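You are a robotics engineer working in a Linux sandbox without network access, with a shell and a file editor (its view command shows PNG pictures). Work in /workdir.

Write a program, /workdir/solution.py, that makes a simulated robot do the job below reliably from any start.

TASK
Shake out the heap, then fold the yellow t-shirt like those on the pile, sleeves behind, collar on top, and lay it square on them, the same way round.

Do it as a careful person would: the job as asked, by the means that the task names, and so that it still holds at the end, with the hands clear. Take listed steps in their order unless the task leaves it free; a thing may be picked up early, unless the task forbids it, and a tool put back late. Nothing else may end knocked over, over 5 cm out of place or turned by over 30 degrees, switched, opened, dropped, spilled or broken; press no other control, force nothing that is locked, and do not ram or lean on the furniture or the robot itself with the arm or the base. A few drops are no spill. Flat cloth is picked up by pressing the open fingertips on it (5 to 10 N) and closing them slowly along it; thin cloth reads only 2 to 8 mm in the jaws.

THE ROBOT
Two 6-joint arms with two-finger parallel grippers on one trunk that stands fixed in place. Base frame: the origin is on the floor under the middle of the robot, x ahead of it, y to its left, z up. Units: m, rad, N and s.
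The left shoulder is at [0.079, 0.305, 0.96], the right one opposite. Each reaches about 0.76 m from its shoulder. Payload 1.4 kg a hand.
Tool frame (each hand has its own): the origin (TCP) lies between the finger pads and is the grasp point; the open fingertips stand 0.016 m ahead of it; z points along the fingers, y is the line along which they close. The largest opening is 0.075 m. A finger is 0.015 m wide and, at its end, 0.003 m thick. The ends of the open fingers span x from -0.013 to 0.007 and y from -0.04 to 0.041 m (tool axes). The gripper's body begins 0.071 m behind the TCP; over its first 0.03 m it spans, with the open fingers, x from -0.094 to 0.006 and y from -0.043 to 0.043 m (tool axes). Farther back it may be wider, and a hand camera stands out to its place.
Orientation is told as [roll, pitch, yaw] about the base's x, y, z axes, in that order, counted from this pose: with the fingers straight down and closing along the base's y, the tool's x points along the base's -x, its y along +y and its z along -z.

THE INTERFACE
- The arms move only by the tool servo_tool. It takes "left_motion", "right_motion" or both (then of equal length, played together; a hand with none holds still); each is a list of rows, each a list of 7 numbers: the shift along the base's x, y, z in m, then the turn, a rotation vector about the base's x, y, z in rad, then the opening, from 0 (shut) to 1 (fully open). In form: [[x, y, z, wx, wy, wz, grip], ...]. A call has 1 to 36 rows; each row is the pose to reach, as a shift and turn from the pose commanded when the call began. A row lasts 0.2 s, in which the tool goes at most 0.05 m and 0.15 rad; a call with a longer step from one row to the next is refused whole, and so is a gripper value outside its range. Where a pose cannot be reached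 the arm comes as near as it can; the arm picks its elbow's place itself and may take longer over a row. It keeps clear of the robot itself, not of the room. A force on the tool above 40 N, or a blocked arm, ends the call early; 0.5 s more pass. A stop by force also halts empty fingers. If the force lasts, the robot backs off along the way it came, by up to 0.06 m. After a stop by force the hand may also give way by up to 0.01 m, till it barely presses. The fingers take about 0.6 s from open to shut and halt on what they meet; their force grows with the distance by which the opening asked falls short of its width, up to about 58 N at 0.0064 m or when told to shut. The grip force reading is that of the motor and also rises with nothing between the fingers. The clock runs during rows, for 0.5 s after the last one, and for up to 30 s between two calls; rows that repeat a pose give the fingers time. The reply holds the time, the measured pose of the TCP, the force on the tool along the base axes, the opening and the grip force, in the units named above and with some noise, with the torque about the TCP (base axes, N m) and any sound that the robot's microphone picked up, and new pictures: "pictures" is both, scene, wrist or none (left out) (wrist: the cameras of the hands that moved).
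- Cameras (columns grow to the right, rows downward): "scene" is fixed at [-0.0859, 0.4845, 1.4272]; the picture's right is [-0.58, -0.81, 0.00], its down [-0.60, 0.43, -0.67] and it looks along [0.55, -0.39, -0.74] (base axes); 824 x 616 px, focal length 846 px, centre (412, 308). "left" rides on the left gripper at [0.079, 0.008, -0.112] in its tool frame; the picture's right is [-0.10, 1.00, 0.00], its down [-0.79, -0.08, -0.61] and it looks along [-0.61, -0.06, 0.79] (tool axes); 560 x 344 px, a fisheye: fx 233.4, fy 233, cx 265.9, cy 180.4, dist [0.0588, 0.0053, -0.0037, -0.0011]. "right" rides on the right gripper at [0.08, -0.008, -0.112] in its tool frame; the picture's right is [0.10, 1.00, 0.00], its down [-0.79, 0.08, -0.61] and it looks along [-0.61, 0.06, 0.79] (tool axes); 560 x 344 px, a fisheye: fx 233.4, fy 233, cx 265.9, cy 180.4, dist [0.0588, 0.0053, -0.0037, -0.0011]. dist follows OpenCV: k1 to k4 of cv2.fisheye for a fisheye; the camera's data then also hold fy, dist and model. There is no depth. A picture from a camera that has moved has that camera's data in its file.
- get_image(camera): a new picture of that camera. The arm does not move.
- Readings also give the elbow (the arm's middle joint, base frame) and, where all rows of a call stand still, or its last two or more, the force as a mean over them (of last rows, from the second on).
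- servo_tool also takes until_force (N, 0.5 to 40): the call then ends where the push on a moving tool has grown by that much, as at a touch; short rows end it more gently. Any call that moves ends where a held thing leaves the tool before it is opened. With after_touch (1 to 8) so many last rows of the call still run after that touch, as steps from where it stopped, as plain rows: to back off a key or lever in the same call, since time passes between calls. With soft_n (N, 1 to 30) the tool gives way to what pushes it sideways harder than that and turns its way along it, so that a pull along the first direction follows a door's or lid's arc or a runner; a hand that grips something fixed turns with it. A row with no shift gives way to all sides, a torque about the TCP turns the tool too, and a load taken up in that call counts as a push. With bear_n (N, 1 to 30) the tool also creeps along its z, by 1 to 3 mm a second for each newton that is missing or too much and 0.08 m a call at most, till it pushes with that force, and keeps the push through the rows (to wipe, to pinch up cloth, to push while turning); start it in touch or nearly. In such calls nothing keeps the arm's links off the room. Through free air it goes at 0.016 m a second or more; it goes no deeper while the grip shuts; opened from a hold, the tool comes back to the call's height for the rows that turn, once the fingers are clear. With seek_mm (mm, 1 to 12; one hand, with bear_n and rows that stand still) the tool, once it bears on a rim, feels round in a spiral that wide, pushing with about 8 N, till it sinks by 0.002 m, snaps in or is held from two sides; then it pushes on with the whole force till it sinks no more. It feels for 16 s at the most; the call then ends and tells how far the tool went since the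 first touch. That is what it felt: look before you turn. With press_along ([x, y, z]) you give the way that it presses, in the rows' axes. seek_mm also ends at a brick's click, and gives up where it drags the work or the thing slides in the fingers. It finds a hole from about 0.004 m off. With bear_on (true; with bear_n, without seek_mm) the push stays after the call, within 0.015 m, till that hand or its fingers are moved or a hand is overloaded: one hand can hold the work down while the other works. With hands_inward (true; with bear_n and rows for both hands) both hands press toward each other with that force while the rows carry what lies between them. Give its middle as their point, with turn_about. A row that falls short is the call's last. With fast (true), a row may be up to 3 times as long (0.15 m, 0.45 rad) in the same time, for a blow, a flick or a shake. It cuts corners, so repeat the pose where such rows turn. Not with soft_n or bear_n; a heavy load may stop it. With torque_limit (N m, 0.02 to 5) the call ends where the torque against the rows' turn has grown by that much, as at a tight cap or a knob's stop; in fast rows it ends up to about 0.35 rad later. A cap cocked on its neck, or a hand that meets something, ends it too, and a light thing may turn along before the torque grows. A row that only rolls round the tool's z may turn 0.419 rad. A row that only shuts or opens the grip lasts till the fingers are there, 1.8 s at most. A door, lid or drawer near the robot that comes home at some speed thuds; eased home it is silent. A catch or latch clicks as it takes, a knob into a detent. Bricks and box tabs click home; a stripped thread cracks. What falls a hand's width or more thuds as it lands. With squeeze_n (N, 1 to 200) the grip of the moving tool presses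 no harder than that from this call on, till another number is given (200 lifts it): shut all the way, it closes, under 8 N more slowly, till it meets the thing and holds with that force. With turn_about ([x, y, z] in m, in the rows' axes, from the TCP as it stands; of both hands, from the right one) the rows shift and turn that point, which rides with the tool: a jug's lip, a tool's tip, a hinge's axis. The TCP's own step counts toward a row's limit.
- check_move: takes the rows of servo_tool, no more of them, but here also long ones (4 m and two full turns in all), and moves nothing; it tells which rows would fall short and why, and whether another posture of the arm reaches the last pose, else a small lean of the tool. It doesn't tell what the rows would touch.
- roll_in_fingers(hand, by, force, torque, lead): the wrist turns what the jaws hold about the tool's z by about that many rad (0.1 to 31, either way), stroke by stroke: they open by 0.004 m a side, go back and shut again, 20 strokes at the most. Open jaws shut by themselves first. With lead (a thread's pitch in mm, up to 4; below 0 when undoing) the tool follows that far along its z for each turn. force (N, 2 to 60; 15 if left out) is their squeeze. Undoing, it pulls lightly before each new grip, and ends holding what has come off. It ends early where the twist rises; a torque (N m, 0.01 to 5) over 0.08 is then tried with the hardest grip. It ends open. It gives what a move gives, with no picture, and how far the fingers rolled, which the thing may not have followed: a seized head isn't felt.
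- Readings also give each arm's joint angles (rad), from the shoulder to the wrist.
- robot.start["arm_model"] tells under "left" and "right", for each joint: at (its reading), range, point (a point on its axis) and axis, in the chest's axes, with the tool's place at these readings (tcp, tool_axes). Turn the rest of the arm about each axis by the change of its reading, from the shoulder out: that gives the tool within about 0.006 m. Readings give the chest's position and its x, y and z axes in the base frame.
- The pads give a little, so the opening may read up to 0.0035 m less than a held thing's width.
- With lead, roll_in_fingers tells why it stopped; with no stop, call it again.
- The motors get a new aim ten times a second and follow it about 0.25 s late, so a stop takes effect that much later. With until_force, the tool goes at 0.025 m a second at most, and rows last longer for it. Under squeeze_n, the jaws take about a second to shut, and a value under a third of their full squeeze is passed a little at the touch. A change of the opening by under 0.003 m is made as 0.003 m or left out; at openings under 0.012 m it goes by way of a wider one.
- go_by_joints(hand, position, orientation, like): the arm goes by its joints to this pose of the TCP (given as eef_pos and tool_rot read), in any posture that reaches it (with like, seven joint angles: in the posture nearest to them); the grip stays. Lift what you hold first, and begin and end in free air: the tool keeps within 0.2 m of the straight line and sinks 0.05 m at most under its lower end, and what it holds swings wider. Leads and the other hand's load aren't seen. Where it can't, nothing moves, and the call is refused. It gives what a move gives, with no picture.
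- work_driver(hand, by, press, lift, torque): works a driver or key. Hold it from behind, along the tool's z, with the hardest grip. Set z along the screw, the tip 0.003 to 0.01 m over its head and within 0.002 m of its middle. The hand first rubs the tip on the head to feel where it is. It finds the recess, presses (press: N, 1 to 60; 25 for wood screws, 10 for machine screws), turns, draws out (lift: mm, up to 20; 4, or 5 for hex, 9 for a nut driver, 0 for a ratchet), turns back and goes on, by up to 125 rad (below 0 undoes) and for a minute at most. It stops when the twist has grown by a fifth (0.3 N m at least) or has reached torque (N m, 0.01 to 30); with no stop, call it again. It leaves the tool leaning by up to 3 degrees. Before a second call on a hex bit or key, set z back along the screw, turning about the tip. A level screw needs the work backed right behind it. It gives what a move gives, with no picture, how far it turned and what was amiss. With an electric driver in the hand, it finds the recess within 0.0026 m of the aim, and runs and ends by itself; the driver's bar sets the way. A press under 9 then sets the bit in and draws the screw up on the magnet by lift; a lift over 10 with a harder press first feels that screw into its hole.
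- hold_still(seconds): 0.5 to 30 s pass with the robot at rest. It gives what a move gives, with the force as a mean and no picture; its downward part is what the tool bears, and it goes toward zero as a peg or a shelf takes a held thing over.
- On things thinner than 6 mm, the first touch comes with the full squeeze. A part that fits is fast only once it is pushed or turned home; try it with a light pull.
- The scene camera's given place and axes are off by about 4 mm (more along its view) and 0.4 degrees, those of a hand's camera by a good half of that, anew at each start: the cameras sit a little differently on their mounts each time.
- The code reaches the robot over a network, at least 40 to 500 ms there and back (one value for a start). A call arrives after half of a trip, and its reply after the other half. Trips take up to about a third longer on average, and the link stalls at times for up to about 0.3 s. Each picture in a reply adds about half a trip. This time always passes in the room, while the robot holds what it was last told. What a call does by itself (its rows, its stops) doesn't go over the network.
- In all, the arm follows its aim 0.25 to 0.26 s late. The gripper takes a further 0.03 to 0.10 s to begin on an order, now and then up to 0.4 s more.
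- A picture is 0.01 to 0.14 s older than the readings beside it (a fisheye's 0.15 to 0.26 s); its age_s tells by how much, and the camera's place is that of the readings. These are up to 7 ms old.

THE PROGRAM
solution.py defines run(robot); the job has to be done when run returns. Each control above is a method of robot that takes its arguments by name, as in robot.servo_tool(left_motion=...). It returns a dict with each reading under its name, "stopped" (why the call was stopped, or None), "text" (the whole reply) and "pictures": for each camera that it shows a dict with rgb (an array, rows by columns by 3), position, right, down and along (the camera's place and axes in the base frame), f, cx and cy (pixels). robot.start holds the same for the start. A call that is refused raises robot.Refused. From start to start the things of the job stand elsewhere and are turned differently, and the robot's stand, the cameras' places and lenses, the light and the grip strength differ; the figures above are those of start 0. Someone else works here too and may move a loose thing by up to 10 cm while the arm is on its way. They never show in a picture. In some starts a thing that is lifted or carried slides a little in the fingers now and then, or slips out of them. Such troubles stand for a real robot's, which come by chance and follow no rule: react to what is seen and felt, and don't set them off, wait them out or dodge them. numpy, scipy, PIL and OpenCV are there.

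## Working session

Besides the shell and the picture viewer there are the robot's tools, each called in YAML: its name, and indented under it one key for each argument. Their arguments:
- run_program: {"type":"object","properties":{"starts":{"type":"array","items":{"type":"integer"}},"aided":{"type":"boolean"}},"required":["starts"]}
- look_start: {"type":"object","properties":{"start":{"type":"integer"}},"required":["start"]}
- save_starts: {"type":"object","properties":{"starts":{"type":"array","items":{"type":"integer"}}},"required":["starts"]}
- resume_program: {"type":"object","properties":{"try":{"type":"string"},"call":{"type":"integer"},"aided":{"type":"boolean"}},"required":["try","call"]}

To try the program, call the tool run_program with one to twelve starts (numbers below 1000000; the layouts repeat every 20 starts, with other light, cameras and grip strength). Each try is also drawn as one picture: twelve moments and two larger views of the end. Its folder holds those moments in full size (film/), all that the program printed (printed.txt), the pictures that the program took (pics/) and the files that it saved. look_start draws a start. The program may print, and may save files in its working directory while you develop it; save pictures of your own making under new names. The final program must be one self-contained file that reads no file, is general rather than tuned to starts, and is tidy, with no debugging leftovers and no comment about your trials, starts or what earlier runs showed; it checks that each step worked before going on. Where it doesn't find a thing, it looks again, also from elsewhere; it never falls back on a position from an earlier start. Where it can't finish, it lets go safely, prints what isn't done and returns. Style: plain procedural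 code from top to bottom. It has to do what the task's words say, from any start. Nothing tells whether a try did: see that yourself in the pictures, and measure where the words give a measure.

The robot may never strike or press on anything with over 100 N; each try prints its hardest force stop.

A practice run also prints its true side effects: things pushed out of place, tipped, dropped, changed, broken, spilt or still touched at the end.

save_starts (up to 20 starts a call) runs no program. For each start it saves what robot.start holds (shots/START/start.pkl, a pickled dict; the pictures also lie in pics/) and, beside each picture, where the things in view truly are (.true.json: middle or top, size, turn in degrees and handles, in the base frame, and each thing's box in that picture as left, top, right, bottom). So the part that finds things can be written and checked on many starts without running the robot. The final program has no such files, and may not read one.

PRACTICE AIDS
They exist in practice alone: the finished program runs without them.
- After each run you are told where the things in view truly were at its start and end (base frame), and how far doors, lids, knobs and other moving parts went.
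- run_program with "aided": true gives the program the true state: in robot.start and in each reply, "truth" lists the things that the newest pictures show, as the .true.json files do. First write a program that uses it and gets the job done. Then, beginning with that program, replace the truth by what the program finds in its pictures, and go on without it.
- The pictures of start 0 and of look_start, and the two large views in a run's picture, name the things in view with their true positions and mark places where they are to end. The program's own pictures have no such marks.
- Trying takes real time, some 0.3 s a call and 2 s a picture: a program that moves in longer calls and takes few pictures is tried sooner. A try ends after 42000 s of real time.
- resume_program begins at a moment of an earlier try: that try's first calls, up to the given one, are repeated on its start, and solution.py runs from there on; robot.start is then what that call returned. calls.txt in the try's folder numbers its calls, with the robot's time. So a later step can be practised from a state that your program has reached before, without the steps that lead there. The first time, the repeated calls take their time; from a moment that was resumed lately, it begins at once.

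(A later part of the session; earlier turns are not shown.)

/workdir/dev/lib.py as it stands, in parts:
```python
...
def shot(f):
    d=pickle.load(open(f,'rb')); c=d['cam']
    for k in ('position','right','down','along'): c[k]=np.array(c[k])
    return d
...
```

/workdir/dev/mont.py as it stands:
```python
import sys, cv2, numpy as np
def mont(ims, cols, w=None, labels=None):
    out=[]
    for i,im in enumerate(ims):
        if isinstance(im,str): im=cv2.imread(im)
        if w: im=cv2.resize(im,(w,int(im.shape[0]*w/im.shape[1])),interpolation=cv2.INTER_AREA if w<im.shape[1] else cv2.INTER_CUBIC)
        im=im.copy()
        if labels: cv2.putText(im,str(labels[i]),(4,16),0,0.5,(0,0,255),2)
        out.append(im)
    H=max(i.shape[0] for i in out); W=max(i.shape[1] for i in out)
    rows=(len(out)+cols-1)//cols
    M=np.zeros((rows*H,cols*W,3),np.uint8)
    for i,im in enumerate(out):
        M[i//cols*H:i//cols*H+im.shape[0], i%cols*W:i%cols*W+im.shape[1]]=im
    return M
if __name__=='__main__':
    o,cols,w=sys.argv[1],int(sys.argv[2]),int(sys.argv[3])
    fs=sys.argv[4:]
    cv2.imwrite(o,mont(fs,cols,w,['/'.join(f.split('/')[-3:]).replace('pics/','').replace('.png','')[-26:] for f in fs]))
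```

```bash
cd /workdir/dev; cat e6.py e9.py e10.py e11.py; cat lib.py fake.py tops.py pack.py raw.py; cat /tmp/dry/d8.py
```

```text
def frame():
    K = np.array(S["truth"]["own_corners"] + [S["truth"]["neck"]])[:, :2]
    return K


def transfer(edge, n, d, target, top):
    """edge: middle of the fold edge, n: from it toward the collar, d: the same on the pile."""
    opening = 0.07
    yaw = bearing(n) - np.pi / 2
    pose = stance("left", edge + 0.015 * n, yaw, slack=0.3, both_ways=False)
    g = opening / OPEN
    top_pose = lifted("left", pose, 0.1)
    play({"left": swing("left", S["pose"]["left"], top_pose, g) + line(top_pose, (pose[0] + 0.05 * UP, pose[1]), g, 0.03)})
    snap("left", "hover")
    p, R = pose
    near = p + 0.014 * UP
    play({"left": line(S["pose"]["left"], (near, R), g, n=2) + [(near, R, g)] * 5 + [(near + at(0.015 * n, 0) * min(1, f + 0.33), R, g * (1 - f)) for f in (0.33, 0.67, 1)]}, bear_n=6)
    snap("left", "shut")
    p, R = S["pose"]["left"]
    up = end_pose("left", p[:2] + 0.12 * n, yaw, TABLE_Z + 0.29)
    carry({"left": ([up[0]], up[1])})
    snap("scene", "hang")
    snap("right", "hang")
    start = target + 0.25 * d
    yaw = bearing(d) + np.pi / 2
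    e = end_pose("left", start, yaw, top + 0.25)
    play({"left": swing("left", S["pose"]["left"], e, 0)})
    snap("scene", "hang2")
    snap("left", "hang2")
    e = end_pose("left", target + 0.01 * d, yaw, top + 0.03, 0.5 * d)
    carry({"left": ([e[0]], e[1])}, step=0.03)
    snap("left", "down")
    release(["left"], -0.02 * d, 0.045)
    travel({"left": forward("left", np.array(CAL[0]))}, 0.3)
    snap("left", "pile")
    snap("scene", "pile")


def run(robot):
    begin(robot)
    t0 = time.time()
    try:
        snap("left", "begin")
        K = frame()
        c = unit(K[1] - K[0])
        a = np.array([c[1], -c[0]])
        pinch({"right": (K[0] + 0.02 * c + 0.002 * a, bearing(c), 0.02 * a), "left": (K[1] - 0.02 * c + 0.002 * a, bearing(c), 0.02 * a)}, squeeze_n=25)
        lay_two(np.array([0.68, 0.165]), np.array([0.27, 0.315]), 0.275, 0.41)
        overview("laid")
        K = frame()
        hem = (K[0] + K[1]) / 2
        a = unit(K[4] - hem)
        c = np.array([-a[1], a[0]])
        for sleeve, corner, s in ((2, 1, 1), (3, 0, -1)):
            K = frame()
            u = s * (K[sleeve] - hem) @ c
            fold(K[sleeve] - 0.008 * a, -s * c, u - 0.1, z_end=0.018, squeeze_n=200)
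            overview("sleeve%d" % sleeve)
            K = frame()
            u = s * (K[corner] - hem) @ c
            fold(K[corner] + 0.02 * a, -s * c, u / 2 + 0.003, z_end=0.014)
            overview("corner%d" % corner)
        fold(hem, a, 0.2, bite=0.03, z_end=0.025, opening=0.05, lean=0.0)
        overview("half")
        pile = S["pile"]
        log(pile)
        yaw = math.radians(-40)
        d = np.array([-math.sin(yaw), math.cos(yaw)])
        transfer(hem + 0.205 * a, a, d, np.array([0.048, 0.572]) - 0.1 * d, 0.782)
    except Exception as e:
        import traceback
        log(traceback.format_exc())
        print(repr(e))
    print(round(time.time() - t0))


def run(robot):
    begin(robot)
    t0 = time.time()
    try:
        view = read_view(picture("left", "begin"), TABLE_Z + 0.004)
        K = np.array(S["truth"]["own_corners"])[:, :2]
        c = unit(K[1] - K[0])
        a = np.array([c[1], -c[0]])
        frame = ((K[0] + K[1]) / 2, a)
        S["evidence"] = np.array([-0.004, -0.03, 0.015]) * 4000
        S["weight"] = np.eye(3) * 4000
        view = read_view(view["cam"], TABLE_Z + 0.004)
        for s in (1, -1):
            tip = outermost(view["outline"], frame, s, 0.012, 0.035)
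            fold_side(view, frame, s, [tip[0], 0.028], (0.01, 0.06))
            view = overview("corner")
            tip = outermost(view["outline"], frame, s, 0.26, 0.36)
            fold_side(view, frame, s, tip, (0.28, 0.38))
            view = overview("sleeve")
        uw = local(view["outline"], frame)
        grasps = {}
        for h, s in (("left", 1), ("right", -1)):
            u = outermost(view["outline"], frame, s, 0.0, 0.04)[0] - s * 0.02
            grasps[h] = (world([u, uw[np.abs(uw[:, 0] - u) < 0.008, 1].min()], frame), a)
        pinch(view, grasps, lean=0.3, bite=0.026)
        turn_over(HANDS, a, 0.36, rise=0.7, z_end=0.022, lean=0.3, step=0.04)
        snap("left", "over")
        snap("right", "over")
        release(HANDS, 0.01 * a)
        view = overview("half", 0.015)
    except Exception as e:
        import traceback
        log(traceback.format_exc())
        print(repr(e))
    print(round(time.time() - t0))


def bezier(points, n):
    t = np.linspace(0, 1, n)[:, None]
    a, b, c, d = map(np.array, points)
    return (1 - t) ** 3 * a + 3 * (1 - t) ** 2 * t * b + 3 * (1 - t) * t * t * c + t ** 3 * d


def tow(path, z, step=0.03):
    p, R = S["pose"]["left"]
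    yaw = split(R)[0]
    turns = np.unwrap([bearing(v) for v in np.diff(path, axis=0)])
    poses = [(p, R)]
    for xy, t, h in zip(path[1:], turns - turns[0], np.broadcast_to(z, len(path) - 1)):
        az = azimuth("left", xy)
        y = az + np.clip(wrap(yaw + t - az), -1.8, 1.8)
        for e in np.arange(0, 1.5, 0.02):
            R = posed(y, e * heading(az))
            p = at(xy, h) - 0.016 * R[:, 2]
            if allowed("left", p, R, slack=0.02):
                break
        poses.append((p, R))
    play(into_rows({"left": poses}, step))


def run(robot):
    begin(robot)
    t0 = time.time()
    try:
        S["evidence"] = np.array([-0.002, -0.034, 0.018]) * 6000
        S["weight"] = np.eye(3) * 6000
        view = read_view(picture("left", "begin"), TABLE_Z + 0.015)
        a = np.array([0.946, -0.324])
        frame = (np.array([0.268, 0.327]), a)
        uw = local(view["outline"], frame)
        w0 = uw[:, 1].min()
        grasps = {}
        for h, s in (("left", 1), ("right", -1)):
            u = outermost(view["outline"], frame, s, w0, w0 + 0.05)[0] - s * 0.02
            grasps[h] = (world([u, uw[np.abs(uw[:, 0] - u) < 0.008, 1].min()], frame), a)
        pinch(view, grasps, lean=0.3, bite=0.03, opening=0.05, doubt=0.02)
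        now = {h: S["pose"][h] for h in HANDS}
        width = np.linalg.norm(now["left"][0][:2] - now["right"][0][:2]) + 0.004
        plans, lay = {}, {}
        for h, s in (("left", 1), ("right", -1)):
            yaw = split(now[h][1])[0] + 0.33
            e = end_pose(h, [0.33, 0.26 + s * width / 2], yaw, 0.985, (0, -0.3 * s))
            plans[h] = ([now[h][0] + at(0.05 * a, 0.13), now[h][0] + at(0.03 * a, 0.23), e[0]], e[1])
            e = end_pose(h, [0.515, 0.26 + s * width / 2], yaw, 0.775, (-0.4, -0.3 * s))
            lay[h] = ([at([0.37, 0.26 + s * width / 2], 0.92), e[0]], e[1])
        carry(plans, step=0.04)
        snap("scene", "hang")
        snap("right", "hang")
        carry(lay, step=0.03)
        release(HANDS, (0.015, 0), 0.04)
        view = overview("flipped", 0.015)
        a = np.array([1.0, 0])
        frame = (np.zeros(2), a)
        uw = local(view["outline"], frame)
        w1 = uw[:, 1].max()
        u = (outermost(view["outline"], frame, 1, w1 - 0.05, w1)[0] + outermost(view["outline"], frame, -1, w1 - 0.05, w1)[0]) / 2
        pinch(view, {"left": (world([u, uw[np.abs(uw[:, 0] - u) < 0.008, 1].max()], frame), -a)}, bite=0.03, opening=0.05, doubt=0.02, both_ways=False)
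        c, d = np.array([0.048, 0.572]), heading(math.radians(50))
        p = S["pose"]["left"][0][:2]
        mid = np.array([0.55, 0.58])
        end = c + 0.15 * d
        path = np.vstack([bezier([p, p + 0.1 * a, mid + [0.08, -0.17], mid], 25), bezier([mid, mid + [-0.09, 0.19], end + 0.27 * d, end], 35)[1:]])
        tow(path, 0.752)
        snap("left", "towed")
        release(["left"], -0.01 * d, 0.04)
        travel({"left": forward("left", PILE_VIEW)}, 0.1)
        snap("left", "pile")
    except Exception as e:
        import traceback
        log(traceback.format_exc())
        print(repr(e))
    print(round(time.time() - t0))

def run(robot):
    begin(robot)
    t0 = time.time()
    try:
        c, d = np.array([0.048, 0.572]), heading(math.radians(50))
        p, R = S["pose"]["left"]
        S["grip"]["left"] = 0
        start = (p + 0.016 * R[:, 2])[:2]
        end = c - 0.1 * d
        s = np.linspace(0, 1, 26)
        path = start + s[:, None] * (end - start)
        way = s[1:] * np.linalg.norm(end - start)
        z = np.interp(way, [0, 0.02, 0.05, 0.1, 0.17, 0.3], [0.76, 0.81, 0.825, 0.82, 0.8, 0.795])
        tow(path[:10], z[:9], 0.02)
        snap("left", "mid")
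        tow(path[9:], z[9:], 0.02)
        snap("left", "towed")
        release(["left"], -0.005 * d, 0.04)
        travel({"left": forward("left", VIEW + [azimuth("left", c) + 0.12, 0, 0, 0, 0, 0])}, 0.1)
        snap("left", "pile")
    except Exception as e:
        import traceback
        log(traceback.format_exc())
        print(repr(e))
    print(round(time.time() - t0))
import sys,glob,pickle,numpy as np,cv2
sys.path.insert(0,'/workdir/dev')
from mont import mont
def load(*names):
    g={}
    exec(''.join(open('/workdir/dev/%s.py'%n).read() for n in names),g)
    class M: pass
    m=M(); m.__dict__=g
    g['log']=lambda *a: None
    return m
def shot(f):
    d=pickle.load(open(f,'rb')); c=d['cam']
    for k in ('position','right','down','along'): c[k]=np.array(c[k])
    return d
def crop(im,x0=0.1,x1=0.85,y0=-0.1,y1=0.7,scale=1.0):
    i=lambda v:int(round((v+0.25)/0.002))
    im=np.ascontiguousarray(im[i(y0):i(y1),i(x0):i(x1)].swapaxes(0,1)[::-1,::-1])
    return cv2.resize(im,None,fx=scale,fy=scale,interpolation=cv2.INTER_AREA) if scale!=1 else im
def px(xy): return tuple(int(round((v+0.25)/0.002)) for v in xy[:2])
def yellow_truth(d):
    for t in d.get('truth') or []:
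        if t['name'].startswith('yellow'): return t
"""Dry run of solution.py against a robot that only checks row limits and reach."""
import sys,pickle,numpy as np,os,importlib.util
from scipy.spatial.transform import Rotation as Rt
class Fake:
    class Refused(Exception): pass
    def __init__(s,m,sid,truths=None):
        s.m=m; s.start=pickle.load(open(f'/workdir/shots/{sid}/start.pkl','rb')); s.r=dict(s.start); s.truths=truths; s.sim=0
        s.pose={h:(np.array(s.r[h+'_eef_pos']),Rt.from_euler('xyz',s.r[h+'_tool_rot']).as_matrix()@m.DOWN) for h in m.HANDS}
    def servo_tool(s,fast=False,**k):
        n=0
        for h in s.m.HANDS:
            rows=k.get(h+'_motion')
            if not rows: continue
            assert len(rows)<=36; n=len(rows)
            p0,R0=s.pose[h]; pp,RR=p0,R0
            for r in rows:
                p=p0+r[:3]; R=s.m.rot(r[3:6])@R0; f=3 if fast else 1
                assert np.linalg.norm(p-pp)<=0.05*f,('step',p,pp); assert np.linalg.norm(s.m.rotvec(R@RR.T))<=0.15*f,'turn'
                q=s.m.inverse(h,p,R,loose=True)
                if np.any(q<s.m.LOW-0.025) or np.any(q>s.m.HIGH+0.025) or q[2]<0.25: print('OUT',h,p,q)
                if p[2]<0.745: print('LOW',h,p)
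                pp,RR=p,R
            s.pose[h]=(pp,RR); s.r[h+'_eef_pos']=list(pp); s.r[h+'_tool_rot']=list(Rt.from_matrix(RR@s.m.DOWN).as_euler('xyz'))
        s.r['t']+=0.2*n+0.7
        return dict(s.r)
    def hold_still(s,seconds): return dict(s.r)
    def get_image(s,camera):
        r=dict(pictures=s.r['pictures']); r['truth']=s.truths(s) if s.truths else []
        return r
def load():
    spec=importlib.util.spec_from_file_location('sol','/workdir/solution.py'); m=importlib.util.module_from_spec(spec); spec.loader.exec_module(m); return m
import sys,glob,pickle,numpy as np,cv2
sys.path.insert(0,'/workdir/dev')
from geo import *; from mont import mont
def one(f,res=0.002,x0=0.1,x1=0.85,y0=-0.1,y1=0.7,marks=True):
    d=pickle.load(open(f,'rb')); cam=d['cam']
    im=top(cam,cam['rgb'],0.745,x0,x1,y0,y1,res)[...,::-1].copy()
    if marks:
      for t in d['truth'] or []:
        if t['name'].startswith('yellow'):
            for i,k in enumerate(t['own_corners']+[t['neck']]):
                c=(int((y1-k[1])/res),int((x1-k[0])/res)); cv2.circle(im,c,3,(0,0,255),-1); cv2.putText(im,'0123N'[i],(c[0]+4,c[1]),0,0.5,(255,0,0),2)
    return im
if __name__=='__main__':
    cols=int(sys.argv[1]); res=float(sys.argv[2]); fs=sys.argv[3:]
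    cv2.imwrite('/workdir/view/a.png',mont([one(f,res) for f in fs],cols,None,[f.split('/')[-2][4:]+' '+f.split('_')[-1][:-4] for f in fs]))
import sys; sys.path.insert(0,'/workdir/dev')
from lib import *
import geo
m=load('base','motion','vision')
ims=[]; fs=sys.argv[3:]; H=float(sys.argv[2])
for f in fs:
    d=shot(f); t=yellow_truth(d); c=np.array(t['centre']); r=0.001*H/0.2
    cam=d['cam']
    if 'turn' in d and abs(d['q'][0]+0.12)<0.05 and abs(d['q'][5]+1.88)<0.05: cam=m.turned(cam,d['pose'][0],d['turn'])
    im=np.ascontiguousarray(geo.top(cam,cam['rgb'],c[2]+0.005,c[0]-H,c[0]+H,c[1]-H,c[1]+H,r)[...,::-1])
    P=lambda q:(int((c[1]+H-q[1])/r),int((c[0]+H-q[0])/r))
    for i,k in enumerate(t['own_corners']+[t['neck']]): cv2.circle(im,P(k),2,(0,0,255),-1); cv2.putText(im,'0123N'[i],P(k),0,0.4,(255,0,0),1)
    for u in d['truth']:
        if 'white' in u['name']:
            a=np.radians(u['yaw']); Q=[np.array(u['centre'][:2])+sx*0.0945*m.heading(a)+sy*0.1145*m.heading(a+np.pi/2) for sx,sy in ((1,1),(1,-1),(-1,-1),(-1,1))]
            cv2.polylines(im,[np.int32([P(q) for q in Q])],True,(0,200,0),1)
    cv2.polylines(im,[np.int32([P(q) for q in t['corners']])],True,(255,0,255),1)
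    cv2.line(im,(10,390),(10+int(0.1/r),390),(255,255,255),2); cv2.putText(im,'top %.3f'%t['top_z'],(250,390),0,0.5,(255,255,255),1)
    ims.append(im)
cv2.imwrite('/workdir/view/a.png',mont(ims,int(sys.argv[1]),None,[f.split('/')[-2][4:]+' '+f.split('/')[-1][5:-4] for f in fs]))
import sys,pickle,cv2
sys.path.insert(0,'/workdir/dev')
from mont import mont
cols,w=int(sys.argv[1]),int(sys.argv[2]); fs=sys.argv[3:]; ims=[]
for f in fs:
    d=pickle.load(open(f,'rb')); im=d['cam']['rgb'][...,::-1]
    ims.append(im if d['hand']=='scene' else im[::-1,::-1])
cv2.imwrite('/workdir/view/a.png',mont(ims,cols,w,[f.split('/')[-2][4:]+' '+f.split('/')[-1][5:-4] for f in fs]))
import sys,os; sys.path.insert(0,'/workdir/dev'); os.chdir('/tmp/dry')
from fake import *; from lib import shot
m=load(); d=shot(sys.argv[1])
r=Fake(m,10,lambda s:d['truth'])
r.r['pictures']={'left':d['cam'],'right':d['cam'],'scene':d['cam']}
m.shift_of=lambda *a:np.zeros(2)
for h,v in (('left',d['pose']),('right',m.PARK)):
    r.pose[h]=v; r.start[h+'_eef_pos']=r.r[h+'_eef_pos']=list(v[0]); r.start[h+'_tool_rot']=r.r[h+'_tool_rot']=list(Rt.from_matrix(v[1]@m.DOWN).as_euler('xyz'))
r.r['left_opening']=r.r['right_opening']=0.015; m.side_seen=lambda *a:0.102
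open('log.txt','w'); m.run(r); print(''.join(l for l in open('log.txt') if not l.startswith('SNAP')))
```

```bash
cd /workdir; ls runs; ls runs/010_start1 runs/009_start10 runs/015* | head -120; du -sh runs; df -h . | tail -1
```

```text
002_start1
003_start0
004_start15
005_start11
005_start12
005_start14
005_start15
006_start0
006_start1
006_start12
006_start15
006_start17
006_start3
006_start7
006_start9
007_start0
007_start10
007_start11
007_start12
007_start13
007_start14
007_start16
007_start17
007_start19
007_start2
007_start6
007_start9
008_start10
009_start10
010_start0
010_start10
010_start11
010_start12
010_start13
010_start14
010_start16
010_start17
011_start10
012_start10
013_start10
014_start10
015_start10
runs/009_start10:
calls.txt
film
film.png
log.txt
pics
printed.txt
shot_174_01_left_begin.pkl
shot_178_02_right_hover.pkl
shot_178_03_left_hover.pkl
shot_183_04_right_shut.pkl
shot_183_05_left_shut.pkl
shot_188_06_left_hang.pkl
shot_188_07_right_hang.pkl
shot_188_08_scene_hang.pkl
shot_198_09_left_laid.pkl
shot_202_10_left_hover.pkl
shot_205_11_left_shut.pkl
shot_208_12_left_over.pkl
shot_208_13_scene_over.pkl
shot_215_14_left_sleeve2.pkl
shot_220_15_left_hover.pkl
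shot_227_16_left_shut.pkl
shot_229_17_left_over.pkl
shot_229_18_scene_over.pkl
shot_236_19_left_corner1.pkl
shot_241_20_left_hover.pkl
shot_244_21_left_shut.pkl
shot_246_22_left_over.pkl
shot_246_23_scene_over.pkl
shot_253_24_left_sleeve3.pkl
shot_258_25_left_hover.pkl
shot_261_26_left_shut.pkl
shot_263_27_left_over.pkl
shot_263_28_scene_over.pkl
shot_270_29_left_corner0.pkl
shot_273_30_left_hover.pkl
shot_276_31_left_shut.pkl
shot_280_32_left_over.pkl
shot_280_33_scene_over.pkl
shot_286_34_left_half.pkl
shot_293_35_left_hover.pkl
shot_297_36_left_shut.pkl
shot_299_37_scene_hang.pkl
shot_299_38_right_hang.pkl
shot_307_39_scene_hang2.pkl
shot_307_40_left_hang2.pkl
shot_310_41_left_down.pkl
shot_317_42_left_pile.pkl
shot_317_43_scene_pile.pkl
solution.py

runs/015_start10:
calls.txt
film
film.png
log.txt
pics
printed.txt
shot_338_01_left_mid.pkl
shot_341_02_left_towed.pkl
shot_346_03_left_pile.pkl
solution.py
680M	runs
/dev/vda        252G  2.3G   79G   3% /ls: cannot access 'runs/010_start1': No such file or directory
```

View /workdir/start0/pics/000_scene.png

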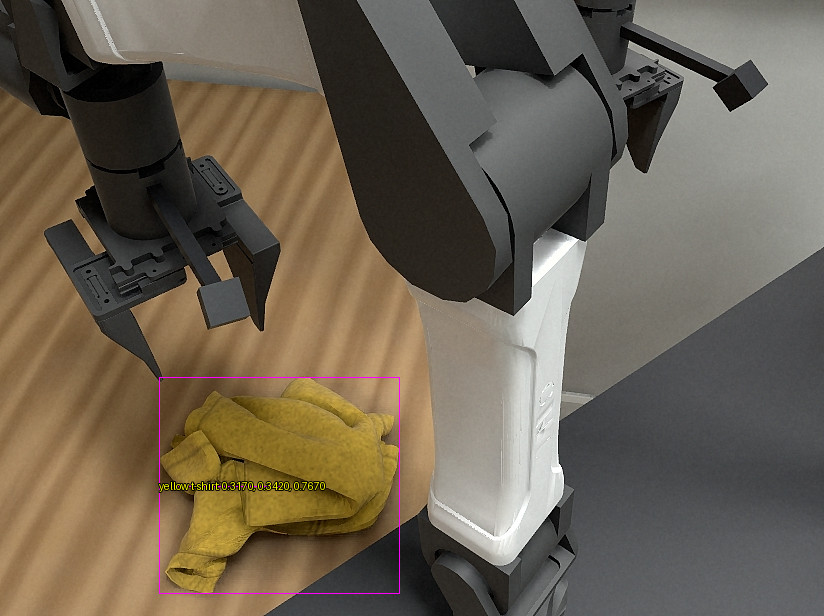

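```bash
cd /workdir; ls runs/007_start0 runs/010_start0 runs/008_start10 runs/006_start0| grep shot; cat dev/e7.py dev/e5.py; cat dev/e4.py; cat dev/geo.py
```

```text
shot_004_01_left_cal.pkl
shot_010_02_left_cal.pkl
shot_013_03_left_cal.pkl
shot_017_04_left_cal.pkl
shot_024_05_left_heap.pkl
shot_029_06_left_hover.pkl
shot_033_07_left_shut.pkl
shot_046_08_right_strip.pkl
shot_049_09_right_hover.pkl
shot_052_10_right_shut.pkl
shot_058_11_left_hang.pkl
shot_058_12_right_hang.pkl
shot_069_13_left_first.pkl
shot_152_01_right_hover.pkl
shot_152_02_left_hover.pkl
shot_160_03_right_shut.pkl
shot_160_04_left_shut.pkl
shot_165_05_left_hang.pkl
shot_165_06_right_hang.pkl
shot_165_07_scene_hang.pkl
shot_174_08_left_laid.pkl
shot_002_01_left_start.pkl
shot_011_02_left_moved.pkl
shot_018_03_left_end.pkl


def piles(tag):
    r = snap("left", tag)
    out = {t["name"]: (np.array(t["centre"]), t["yaw"], t["tilt"]) for t in r["truth"] if "folded" in t["name"]}
    log("PILE", tag, out)
    return out


def run(robot):
    begin(robot)
    t0 = time.time()
    k = [0, 10, 11, 12, 13, 14, 16, 17].index(start_id())
    try:
        travel({"right": PARK, "left": forward("left", np.array(CAL[0]))}, 1)
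        c, yaw, _ = piles("start")["folded white t-shirt"]
        d = heading(math.radians(yaw + 90))
        if k < 4:
            press = (3, 6, 12, 20)[k]
            y0 = 0.6
            R = posed(y0, (0, 0))
            p = tip_pose(c[:2], 0.782, R)
            travel({"left": lifted("left", (p, R), 0.08)}, 1)
            carry({"left": ([p + 0.006 * UP], R)})
            a = (p + 0.006 * UP, R)
            b = (a[0] + [0.15, 0.03, 0], posed(y0 + 1.2, (0, 0)))
            play({"left": [(*a, 1)] * 6 + line(a, b, 1, 0.012, 0.08)}, bear_n=press)
            piles("moved")
            a, b = S["pose"]["left"], (at(p[:2], S["pose"]["left"][0][2]), R)
            play({"left": [(*a, 1)] * 3 + line(a, b, 1, 0.012, 0.08)}, bear_n=press)
            go("left", S["pose"]["left"][0] + 0.08 * UP)
        else:
            n = np.array([d[1], -d[0]])
            for sign, centre in ((1, c[:2]), (-1, None)):
                if centre is None:
                    c, yaw, _ = piles("moved")["folded white t-shirt"]
                    d = heading(math.radians(yaw + 90))
                    n, centre = np.array([d[1], -d[0]]), c[:2]
                u = sign * n
                off = (0.0, 0.0, 0.05, 0.08)[k - 4] * d
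                g = (1, 1, 1, 0)[k - 4]
                p, R = stance("left", centre + off - 0.125 * u, bearing(u), slack=0.2)
                p = p + (0.008, 0.025, 0.008, 0.008)[k - 4] * UP
                travel({"left": lifted("left", (p, R), 0.1)}, g)
                carry({"left": ([p], R)})
                carry({"left": ([p + at((0.09 if sign > 0 else 0.09) * u, 0)], R)}, step=0.015)
                p = S["pose"]["left"][0]
                carry({"left": ([p - at(0.015 * u, 0), p - at(0.015 * u, -0.1)], R)})
                travel({"left": forward("left", np.array(CAL[0]))}, 0)
        travel({"left": forward("left", np.array(CAL[0]))}, 0)
        piles("end")
    except Exception as e:
        import traceback
        log(traceback.format_exc())
        print(repr(e))
    print(round(time.time() - t0))


def run(robot):
    begin(robot)
    t0 = time.time()
    try:
        n = heading(-0.45)
        pinch({"right": (np.array([0.315, 0.215]), 1.1, 0.02 * n), "left": (np.array([0.455, 0.43]), 0.9, 0.02 * n)})
        lay_two(np.array([0.24, 0.32]), np.array([0.64, 0.215]), 0.265, 0.38)
        overview("laid")
    except Exception as e:
        import traceback
        log(traceback.format_exc())
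        print(repr(e))
    print(round(time.time() - t0))


def corner(K, i, inset=0.015):
    c = np.array(S["truth"]["centre"][:2])
    d = unit(c - K[i])
    return K[i] + inset * d, bearing(d)


def both(K, i, j, mode):
    g = {k: corner(K, k) for k in (i, j)}
    if np.linalg.norm(K[i] - BASE["right"][:2]) > np.linalg.norm(K[j] - BASE["right"][:2]):
        i, j = j, i
    pinch({"right": g[i], "left": g[j]}, mode)
    return i, j


def span(i, j):
    i, j = sorted((i, j))
    return {(0, 1): 0.28, (2, 3): 0.44, (0, 2): 0.46, (1, 3): 0.46, (0, 3): 0.30, (1, 2): 0.30}[(i, j)]


def run(robot):
    begin(robot)
    t0 = time.time()
    sid = start_id()
    k = [0, 2, 6, 9, 10, 11, 12, 13, 14, 16, 17, 19].index(sid)
    mode, away = k % 3, k % 2 == 0
    log("variant", k, mode, away)
    try:
        travel({"right": HOME}, 0)
        for q in CAL:
            travel({"left": forward("left", np.array(q))}, 0)
            robot.hold_still(seconds=0.5)
            snap("left", "cal")
        K = overview("heap")
        pinch({"left": corner(K, 2, 0.012)}, mode)
        lay_one(np.array([0.47, 0.02]), np.array([0.45, 0.55]), 0.48)
        travel({"right": lifted("right", stance("right", np.array([0.42, 0.04]), 0.8), 0.2)}, 0)
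        snap("right", "strip")
        K = np.array(S["truth"]["own_corners"])[:, :2]
        far = int(np.argmin(K[:, 1]))
        pinch({"right": corner(K, far)}, mode)
        near, out = np.array([0.33, 0.3]), np.array([0.6, 0.26])
        if away:
            lay_two(near, out, 1.5, span(2, far), 0.34)
        else:
            lay_two(out, near, 1.5, span(2, far), 0.34)
        K = overview("first")
        if far != 3:
            if away:
                i, j = both(K, 2, 3, mode)
            else:
                i, j = both(K, far, 3, mode)
            lay_two(near - [0.04, 0], out, 1.5, span(i, j), 0.38)
            K = overview("second")
        order = np.argsort(np.linalg.norm(K[:2] - BASE["right"][:2], axis=1))
        if np.linalg.norm(K[order[0]] - BASE["right"][:2]) < 0.64:
            both(K, 0, 1, mode)
            if k % 4 < 2:
                lay_two(np.array([0.25, 0.31]), np.array([0.63, 0.14]), 1.15, 0.28, 0.40)
            else:
                lay_two(np.array([0.65, 0.2]), np.array([0.26, 0.31]), 1.3, 0.28, 0.40)
            K = overview("third")
    except Exception as e:
        import traceback
        log(traceback.format_exc())
        print(repr(e))
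    print(round(time.time() - t0))
import numpy as np, cv2
def project(cam,P):
    d=np.asarray(P,float)-np.asarray(cam['position'])
    x,y,z=d@np.asarray(cam['right']),d@np.asarray(cam['down']),d@np.asarray(cam['along'])
    if cam.get('model')=='fisheye':
        r=np.hypot(x,y)+1e-9; th=np.arctan2(r,z); k=cam['dist']; t2=th*th
        td=th*(1+t2*(k[0]+t2*(k[1]+t2*(k[2]+t2*k[3]))))
        u=cam['cx']+cam['f']*td*x/r; v=cam['cy']+cam['fy']*td*y/r
        bad=th>1.25
    else:
        bad=z<0.01; z=np.maximum(z,0.01)
        u=cam['cx']+cam['f']*x/z; v=cam['cy']+cam['f']*y/z
    return np.stack([np.where(bad,-1e4,u),np.where(bad,-1e4,v)],-1)
def top(cam,rgb,z=0.74,x0=-0.4,x1=1.0,y0=-0.3,y1=1.1,res=0.002):
    xs=np.arange(x1,x0,-res); ys=np.arange(y1,y0,-res)
    X,Y=np.meshgrid(xs,ys,indexing='ij')
    uv=project(cam,np.stack([X,Y,np.full_like(X,z)],-1)).astype(np.float32)
    return cv2.remap(rgb,uv[...,0],uv[...,1],cv2.INTER_LINEAR)
def grid(im,x1=1.0,y1=1.1,res=0.002,step=0.1):
    im=im.copy()
    for k in np.arange(-20,20)*step:
        r=int(round((x1-k)/res)); c=int(round((y1-k)/res))
        if 0<=r<im.shape[0]:
            im[r,::4]=255; cv2.putText(im,'%.1f'%k,(0,r),0,0.35,(0,0,255),1)
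        if 0<=c<im.shape[1]:
            im[::4,c]=255; cv2.putText(im,'%.1f'%k,(c,10),0,0.35,(0,0,255),1)
    return im
```

```bash
cd /workdir; for d in runs/007_* runs/006_* runs/005_*; do echo $d $(ls $d | grep shot | sed 's/shot_//; s/.pkl//' | grep -v -e hover -e shut | tr '\n' ' '); done; python3 dev/raw.py 4 400 runs/010_*/shot_*start.pkl runs/007_start{2,6,9,19}/shot_*03_left_cal.pkl runs/015_start10/shot_346* runs/014_start10/shot_342*
```

```text
runs/007_start0 004_01_left_cal 010_02_left_cal 013_03_left_cal 017_04_left_cal 024_05_left_heap 046_08_right_strip 058_11_left_hang 058_12_right_hang 069_13_left_first
runs/007_start10 004_01_left_cal 010_02_left_cal 013_03_left_cal 017_04_left_cal 023_05_left_heap 050_08_right_strip 065_11_left_hang 065_12_right_hang 076_13_left_first 098_18_left_hang 098_19_right_hang 110_20_left_second 134_25_left_hang 134_26_right_hang 148_27_left_third
runs/007_start11 005_01_left_cal 011_02_left_cal 014_03_left_cal 019_04_left_cal 026_05_left_heap 053_08_right_strip 073_11_left_hang 073_12_right_hang 085_13_left_first
runs/007_start12 004_01_left_cal 011_02_left_cal 015_03_left_cal 020_04_left_cal 027_05_left_heap 055_08_right_strip 069_11_left_hang 069_12_right_hang 082_13_left_first
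runs/007_start13 004_01_left_cal 011_02_left_cal 015_03_left_cal 019_04_left_cal 026_05_left_heap 056_08_right_strip 077_11_left_hang 077_12_right_hang 089_13_left_first
runs/007_start14 004_01_left_cal 010_02_left_cal 013_03_left_cal 018_04_left_cal 024_05_left_heap 052_08_right_strip 070_11_left_hang 070_12_right_hang 081_13_left_first
runs/007_start16 005_01_left_cal 010_02_left_cal 014_03_left_cal 018_04_left_cal 024_05_left_heap 048_08_right_strip 062_11_left_hang 062_12_right_hang 073_13_left_first
runs/007_start17 004_01_left_cal 010_02_left_cal 013_03_left_cal 017_04_left_cal 023_05_left_heap 047_08_right_strip 065_11_left_hang 065_12_right_hang 076_13_left_first
runs/007_start19 004_01_left_cal 009_02_left_cal 013_03_left_cal 016_04_left_cal 022_05_left_heap 049_08_right_strip 067_11_left_hang 067_12_right_hang 079_13_left_first
runs/007_start2 004_01_left_cal 010_02_left_cal 014_03_left_cal 018_04_left_cal 025_05_left_heap 048_08_right_strip 064_11_left_hang 064_12_right_hang 075_13_left_first 100_18_left_hang 100_19_right_hang 114_20_left_third
runs/007_start6 004_01_left_cal 009_02_left_cal 012_03_left_cal 016_04_left_cal 022_05_left_heap 047_08_right_strip 064_11_left_hang 064_12_right_hang 074_13_left_first
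runs/007_start9 004_01_left_cal 009_02_left_cal 012_03_left_cal 016_04_left_cal 021_05_left_heap 044_08_right_strip 060_11_left_hang 060_12_right_hang 069_13_left_first
runs/006_start0
runs/006_start1
runs/006_start12
runs/006_start15
runs/006_start17
runs/006_start3
runs/006_start7
runs/006_start9
runs/005_start11
runs/005_start12
runs/005_start14
runs/005_start15
```

View /workdir/view/a.png

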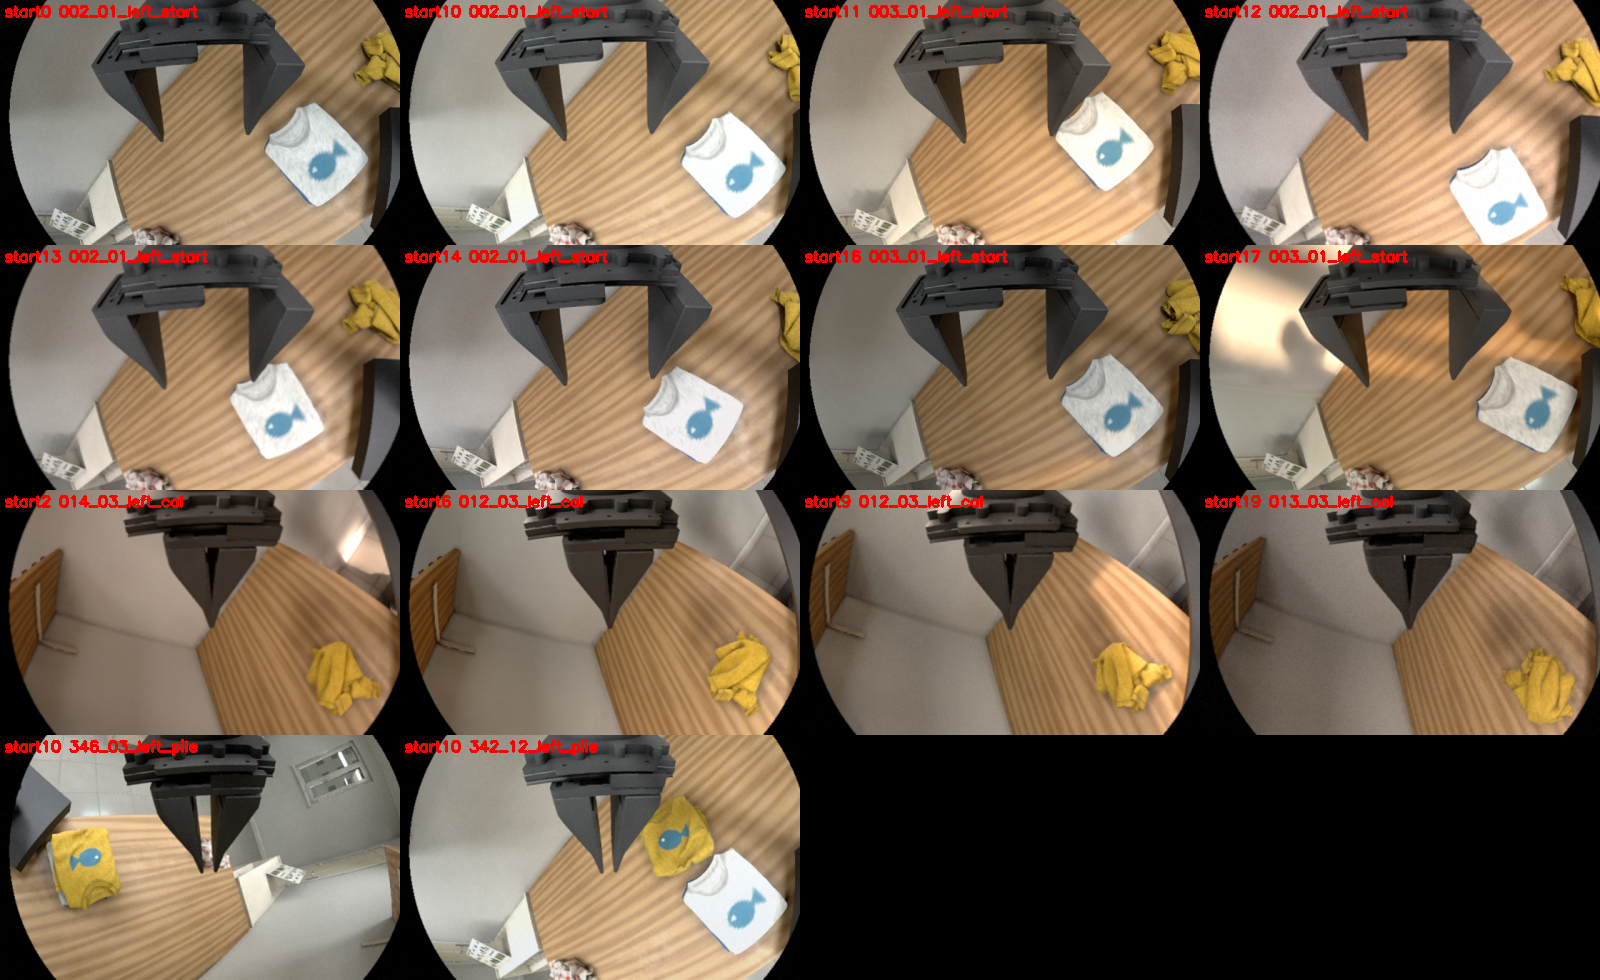

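```bash
cd /workdir; python3 dev/tops.py 5 0.0022 runs/007_*/shot_*first.pkl runs/007_*/shot_*second.pkl runs/007_*/shot_*third.pkl runs/008_start10/shot_*laid.pkl runs/009_start10/shot_*laid.pkl
```

```text
(no output)
```

View /workdir/view/a.png

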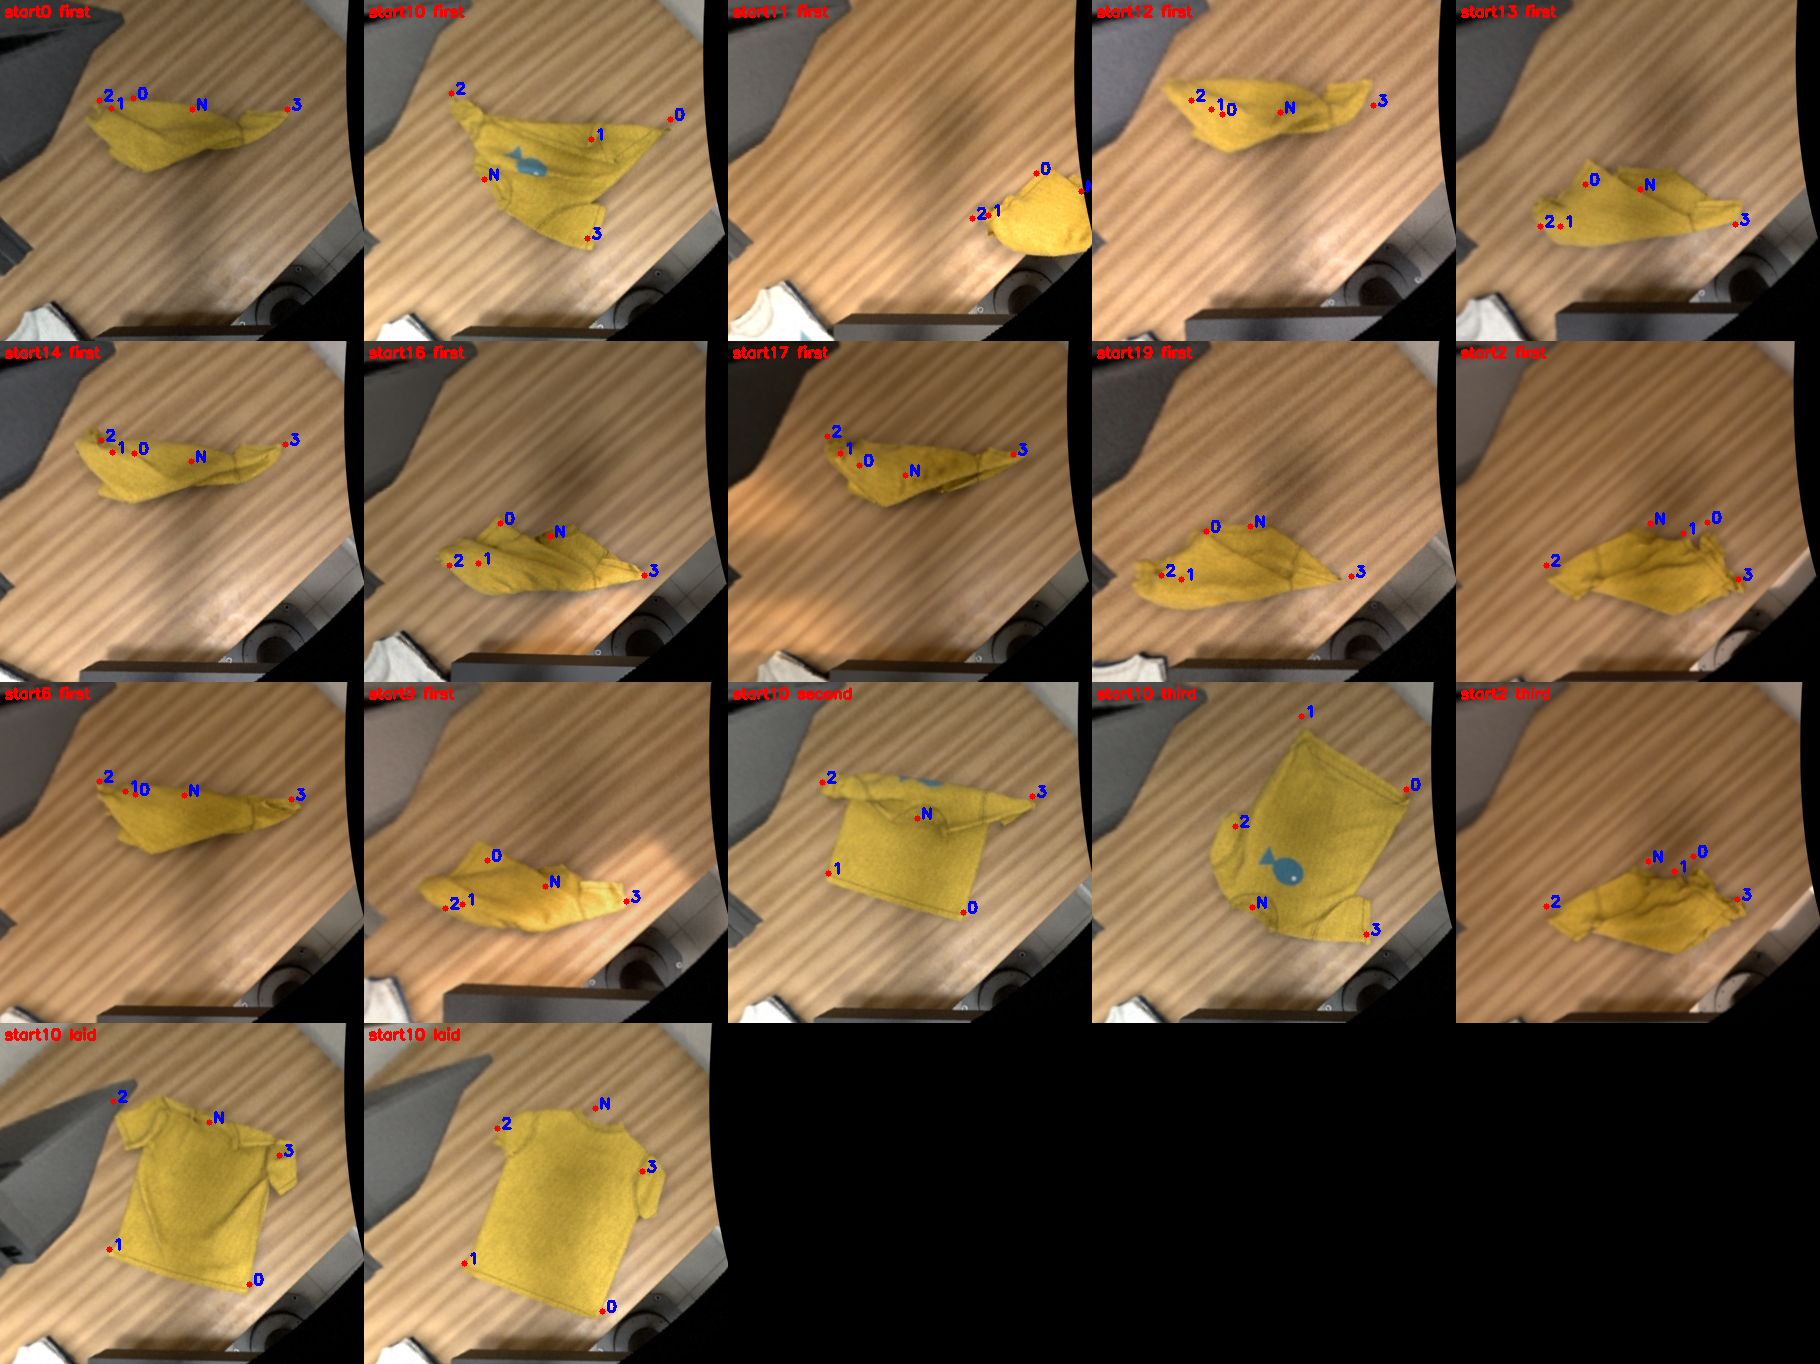

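```bash
cd /workdir; grep -v SNAP runs/014_start10/log.txt | cut -c1-230; cat runs/015_start10/log.txt | cut -c1-250; python3 - <<'E'
import sys; sys.path.insert(0,'/workdir/dev')
from lib import *
d=shot('/workdir/runs/015_start10/shot_346_03_left_pile.pkl')
for t in d['truth']: print(t)
print({k:v for k,v in d['cam'].items() if k!='rgb'})
E
```

```text
PINCH left (array([0.492, 0.345]), array([ 0.946, -0.324])) (1.2408233138105877, array([-0.097, -0.284]))
PINCH right (array([0.434, 0.197]), array([ 0.946, -0.324])) (1.2408233138105875, array([0.211, 0.615]))
  t=297.6 (5.3s real) left to [0.495 0.34  0.819] err [ 0.003 -0.     0.002] [ 0.007 -0.     0.003] F [-0.4, 0.1, 1.6] open 0.0502 0.1   
  t=297.6 (5.3s real) right to [0.437 0.19  0.817] err [ 0.    -0.001  0.004] [-0.002  0.004 -0.013] F [0.0, 0.6, 2.2] open 0.0505 0.1   
shift left [-0.    -0.004] [-0.003 -0.034  0.018]
shift right [-0.    -0.012] [-0.003 -0.034  0.018]
  t=302.7 (93.4s real) left to [0.518 0.328 0.767] err [ 0.001 -0.01  -0.003] [-0.047 -0.012  0.003] F [0.5, 2.2, 8.3] open 0.0065 26.1   
  t=302.7 (93.4s real) right to [0.461 0.171 0.765] err [ 0.009  0.017 -0.002] [ 0.042 -0.031  0.009] F [-7.1, -5.9, 7.8] open 0.0068 27.1   
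  t=306.5 (95.8s real) left to [0.33  0.332 0.985] err [-0.001  0.005 -0.01 ] [ 0.026  0.027 -0.012] F [4.7, 1.8, 1.3] open 0.0061 23.5   
  t=306.5 (95.8s real) right to [0.33  0.188 0.985] err [-0.007 -0.007 -0.013] [-0.037  0.019 -0.01 ] F [3.2, 7.8, 2.6] open 0.0065 25.1   
  t=309.7 (66.0s real) left to [0.515 0.332 0.775] err [-0.004 -0.     0.002] [-0.004  0.01   0.002] F [3.3, 0.8, -0.1] open 0.0061 23.8   
  t=309.7 (66.0s real) right to [0.515 0.188 0.775] err [ 0.001 -0.001  0.003] [-0.006  0.001 -0.012] F [-6.5, -6.0, 2.8] open 0.0065 24.9   
  t=311.8 (43.3s real) left to [0.532 0.337 0.88 ] err [ 0.005  0.001 -0.005] [ 0.018 -0.013 -0.001] F [-2.1, -0.8, -2.5] open 0.0403 0.1   
  t=311.8 (43.3s real) right to [0.527 0.169 0.874] err [-0.001 -0.    -0.006] [-0.005 -0.012  0.013] F [4.6, 4.7, -2.7] open 0.0395 0.0   
  t=314.6 (4.7s real) right to [ 0.5  -0.14  0.97] err [0.003 0.001 0.002] [0.009 0.    0.002] F [11.0, 4.7, 3.3] open 0.0072 0.1   
  t=314.6 (4.7s real) left to [0.407 0.204 1.251] err [-0.    -0.001  0.004] [-0.011 -0.002 -0.005] F [-1.7, 1.2, -6.4] open 0.0084 0.1   
PINCH left (array([0.556, 0.27 ]), array([-1., -0.])) (-1.5707963267948952, array([ 0., -0.]))
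  t=321.0 (10.2s real) left to [0.551 0.273 0.816] err [-0.003  0.001  0.   ] [-0.01  -0.001  0.011] F [-8.3, 0.9, 0.7] open 0.0502 0.1   
shift left [-0.     0.002] [-0.003 -0.034  0.018]
  t=326.4 (99.9s real) left to [0.527 0.275 0.764] err [ 0.006  0.002 -0.008] [ 0.018 -0.029 -0.014] F [5.9, -1.5, 7.6] open 0.0042 25.4   
  t=334.6 (206.6s real) left to [0.209 0.75  0.768] err [-0.005  0.001 -0.007] [ 0.032 -0.032 -0.004] F [0.1, -3.6, 2.5] open 0.0038 24.1   
  t=335.9 (27.3s real) left to [0.144 0.687 0.768] err [-0.003  0.    -0.006] [ 0.034 -0.028 -0.002] F [1.3, 6.5, -2.3] open 0.0038 23.4   
  t=338.2 (27.0s real) left to [0.134 0.679 0.867] err [-0.002 -0.003 -0.003] [-0.006  0.016  0.012] F [1.1, -0.1, -2.2] open 0.0399 0.0   
  t=342.1 (7.8s real) left to [0.078 0.679 1.104] err [ 0.001 -0.     0.001] [-0.001 -0.006  0.002] F [3.2, 5.2, 3.9] open 0.0087 0.0   
  t=338.4 (52.1s real) left to [0.085 0.618 0.837] err [-0.001 -0.001  0.001] [-0.001  0.011  0.004] F [0.8, 6.0, -1.8] open 0.0038 23.1   
SNAP mid left [[0.136, 0.794, 0.745], [0.223, 0.656, 0.744], [0.118, 0.716, 0.775], [0.094, 0.728, 0.761]] [0.216, 0.77, 0.742] 0.27 0.843
  t=341.1 (51.6s real) left to [-0.016  0.495  0.813] err [-0.001 -0.001 -0.   ] [-0.001  0.001  0.006] F [-2.8, 4.5, -0.9] open 0.0038 23.7   
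SNAP towed left [[0.027, 0.694, 0.785], [0.117, 0.584, 0.79], [0.007, 0.604, 0.802], [-0.013, 0.621, 0.791]] [0.097, 0.674, 0.783] 0.29 0.822
  t=343.4 (25.1s real) left to [-0.02   0.491  0.918] err [-0.001 -0.001 -0.   ] [-0.001 -0.001  0.002] F [0.6, -0.8, -3.8] open 0.0399 0.0   
  t=346.8 (7.3s real) left to [0.098 0.658 1.251] err [-0.001  0.002  0.   ] [-0.003  0.013  0.   ] F [-0.6, -3.3, -5.4] open 0.0087 0.1   
SNAP pile left [[0.027, 0.694, 0.785], [0.117, 0.584, 0.79], [0.007, 0.605, 0.802], [-0.013, 0.622, 0.791]] [0.097, 0.674, 0.783] 0.29 0.82
{'name': 'yellow t-shirt', 'centre': [0.018, 0.574, 0.794], 'corners': [[-0.105, 0.569, 0.809], [0.022, 0.448, 0.818], [0.166, 0.605, 0.785], [0.03, 0.717, 0.78]], 'top_z': 0.82, 'own_corners': [[0.027, 0.694, 0.785], [0.117, 0.584, 0.79], [0.007, 0.605, 0.802], [-0.013, 0.622, 0.791]], 'lies_open': 0.29, 'neck': [0.097, 0.674, 0.783]}
{'position': array([0.1714, 0.5927, 1.3457]), 'right': array([ 0.2311, -0.6966, -0.6792]), 'down': array([-0.788 , -0.5434,  0.2893]), 'along': array([-0.5707,  0.4683, -0.6746]), 'f': 233.4, 'cx': 265.9, 'cy': 180.4, 'fy': 233.0, 'dist': array([ 0.0588,  0.0053, -0.0037, -0.0011]), 'model': 'fisheye', 'age_s': 0.217}
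```

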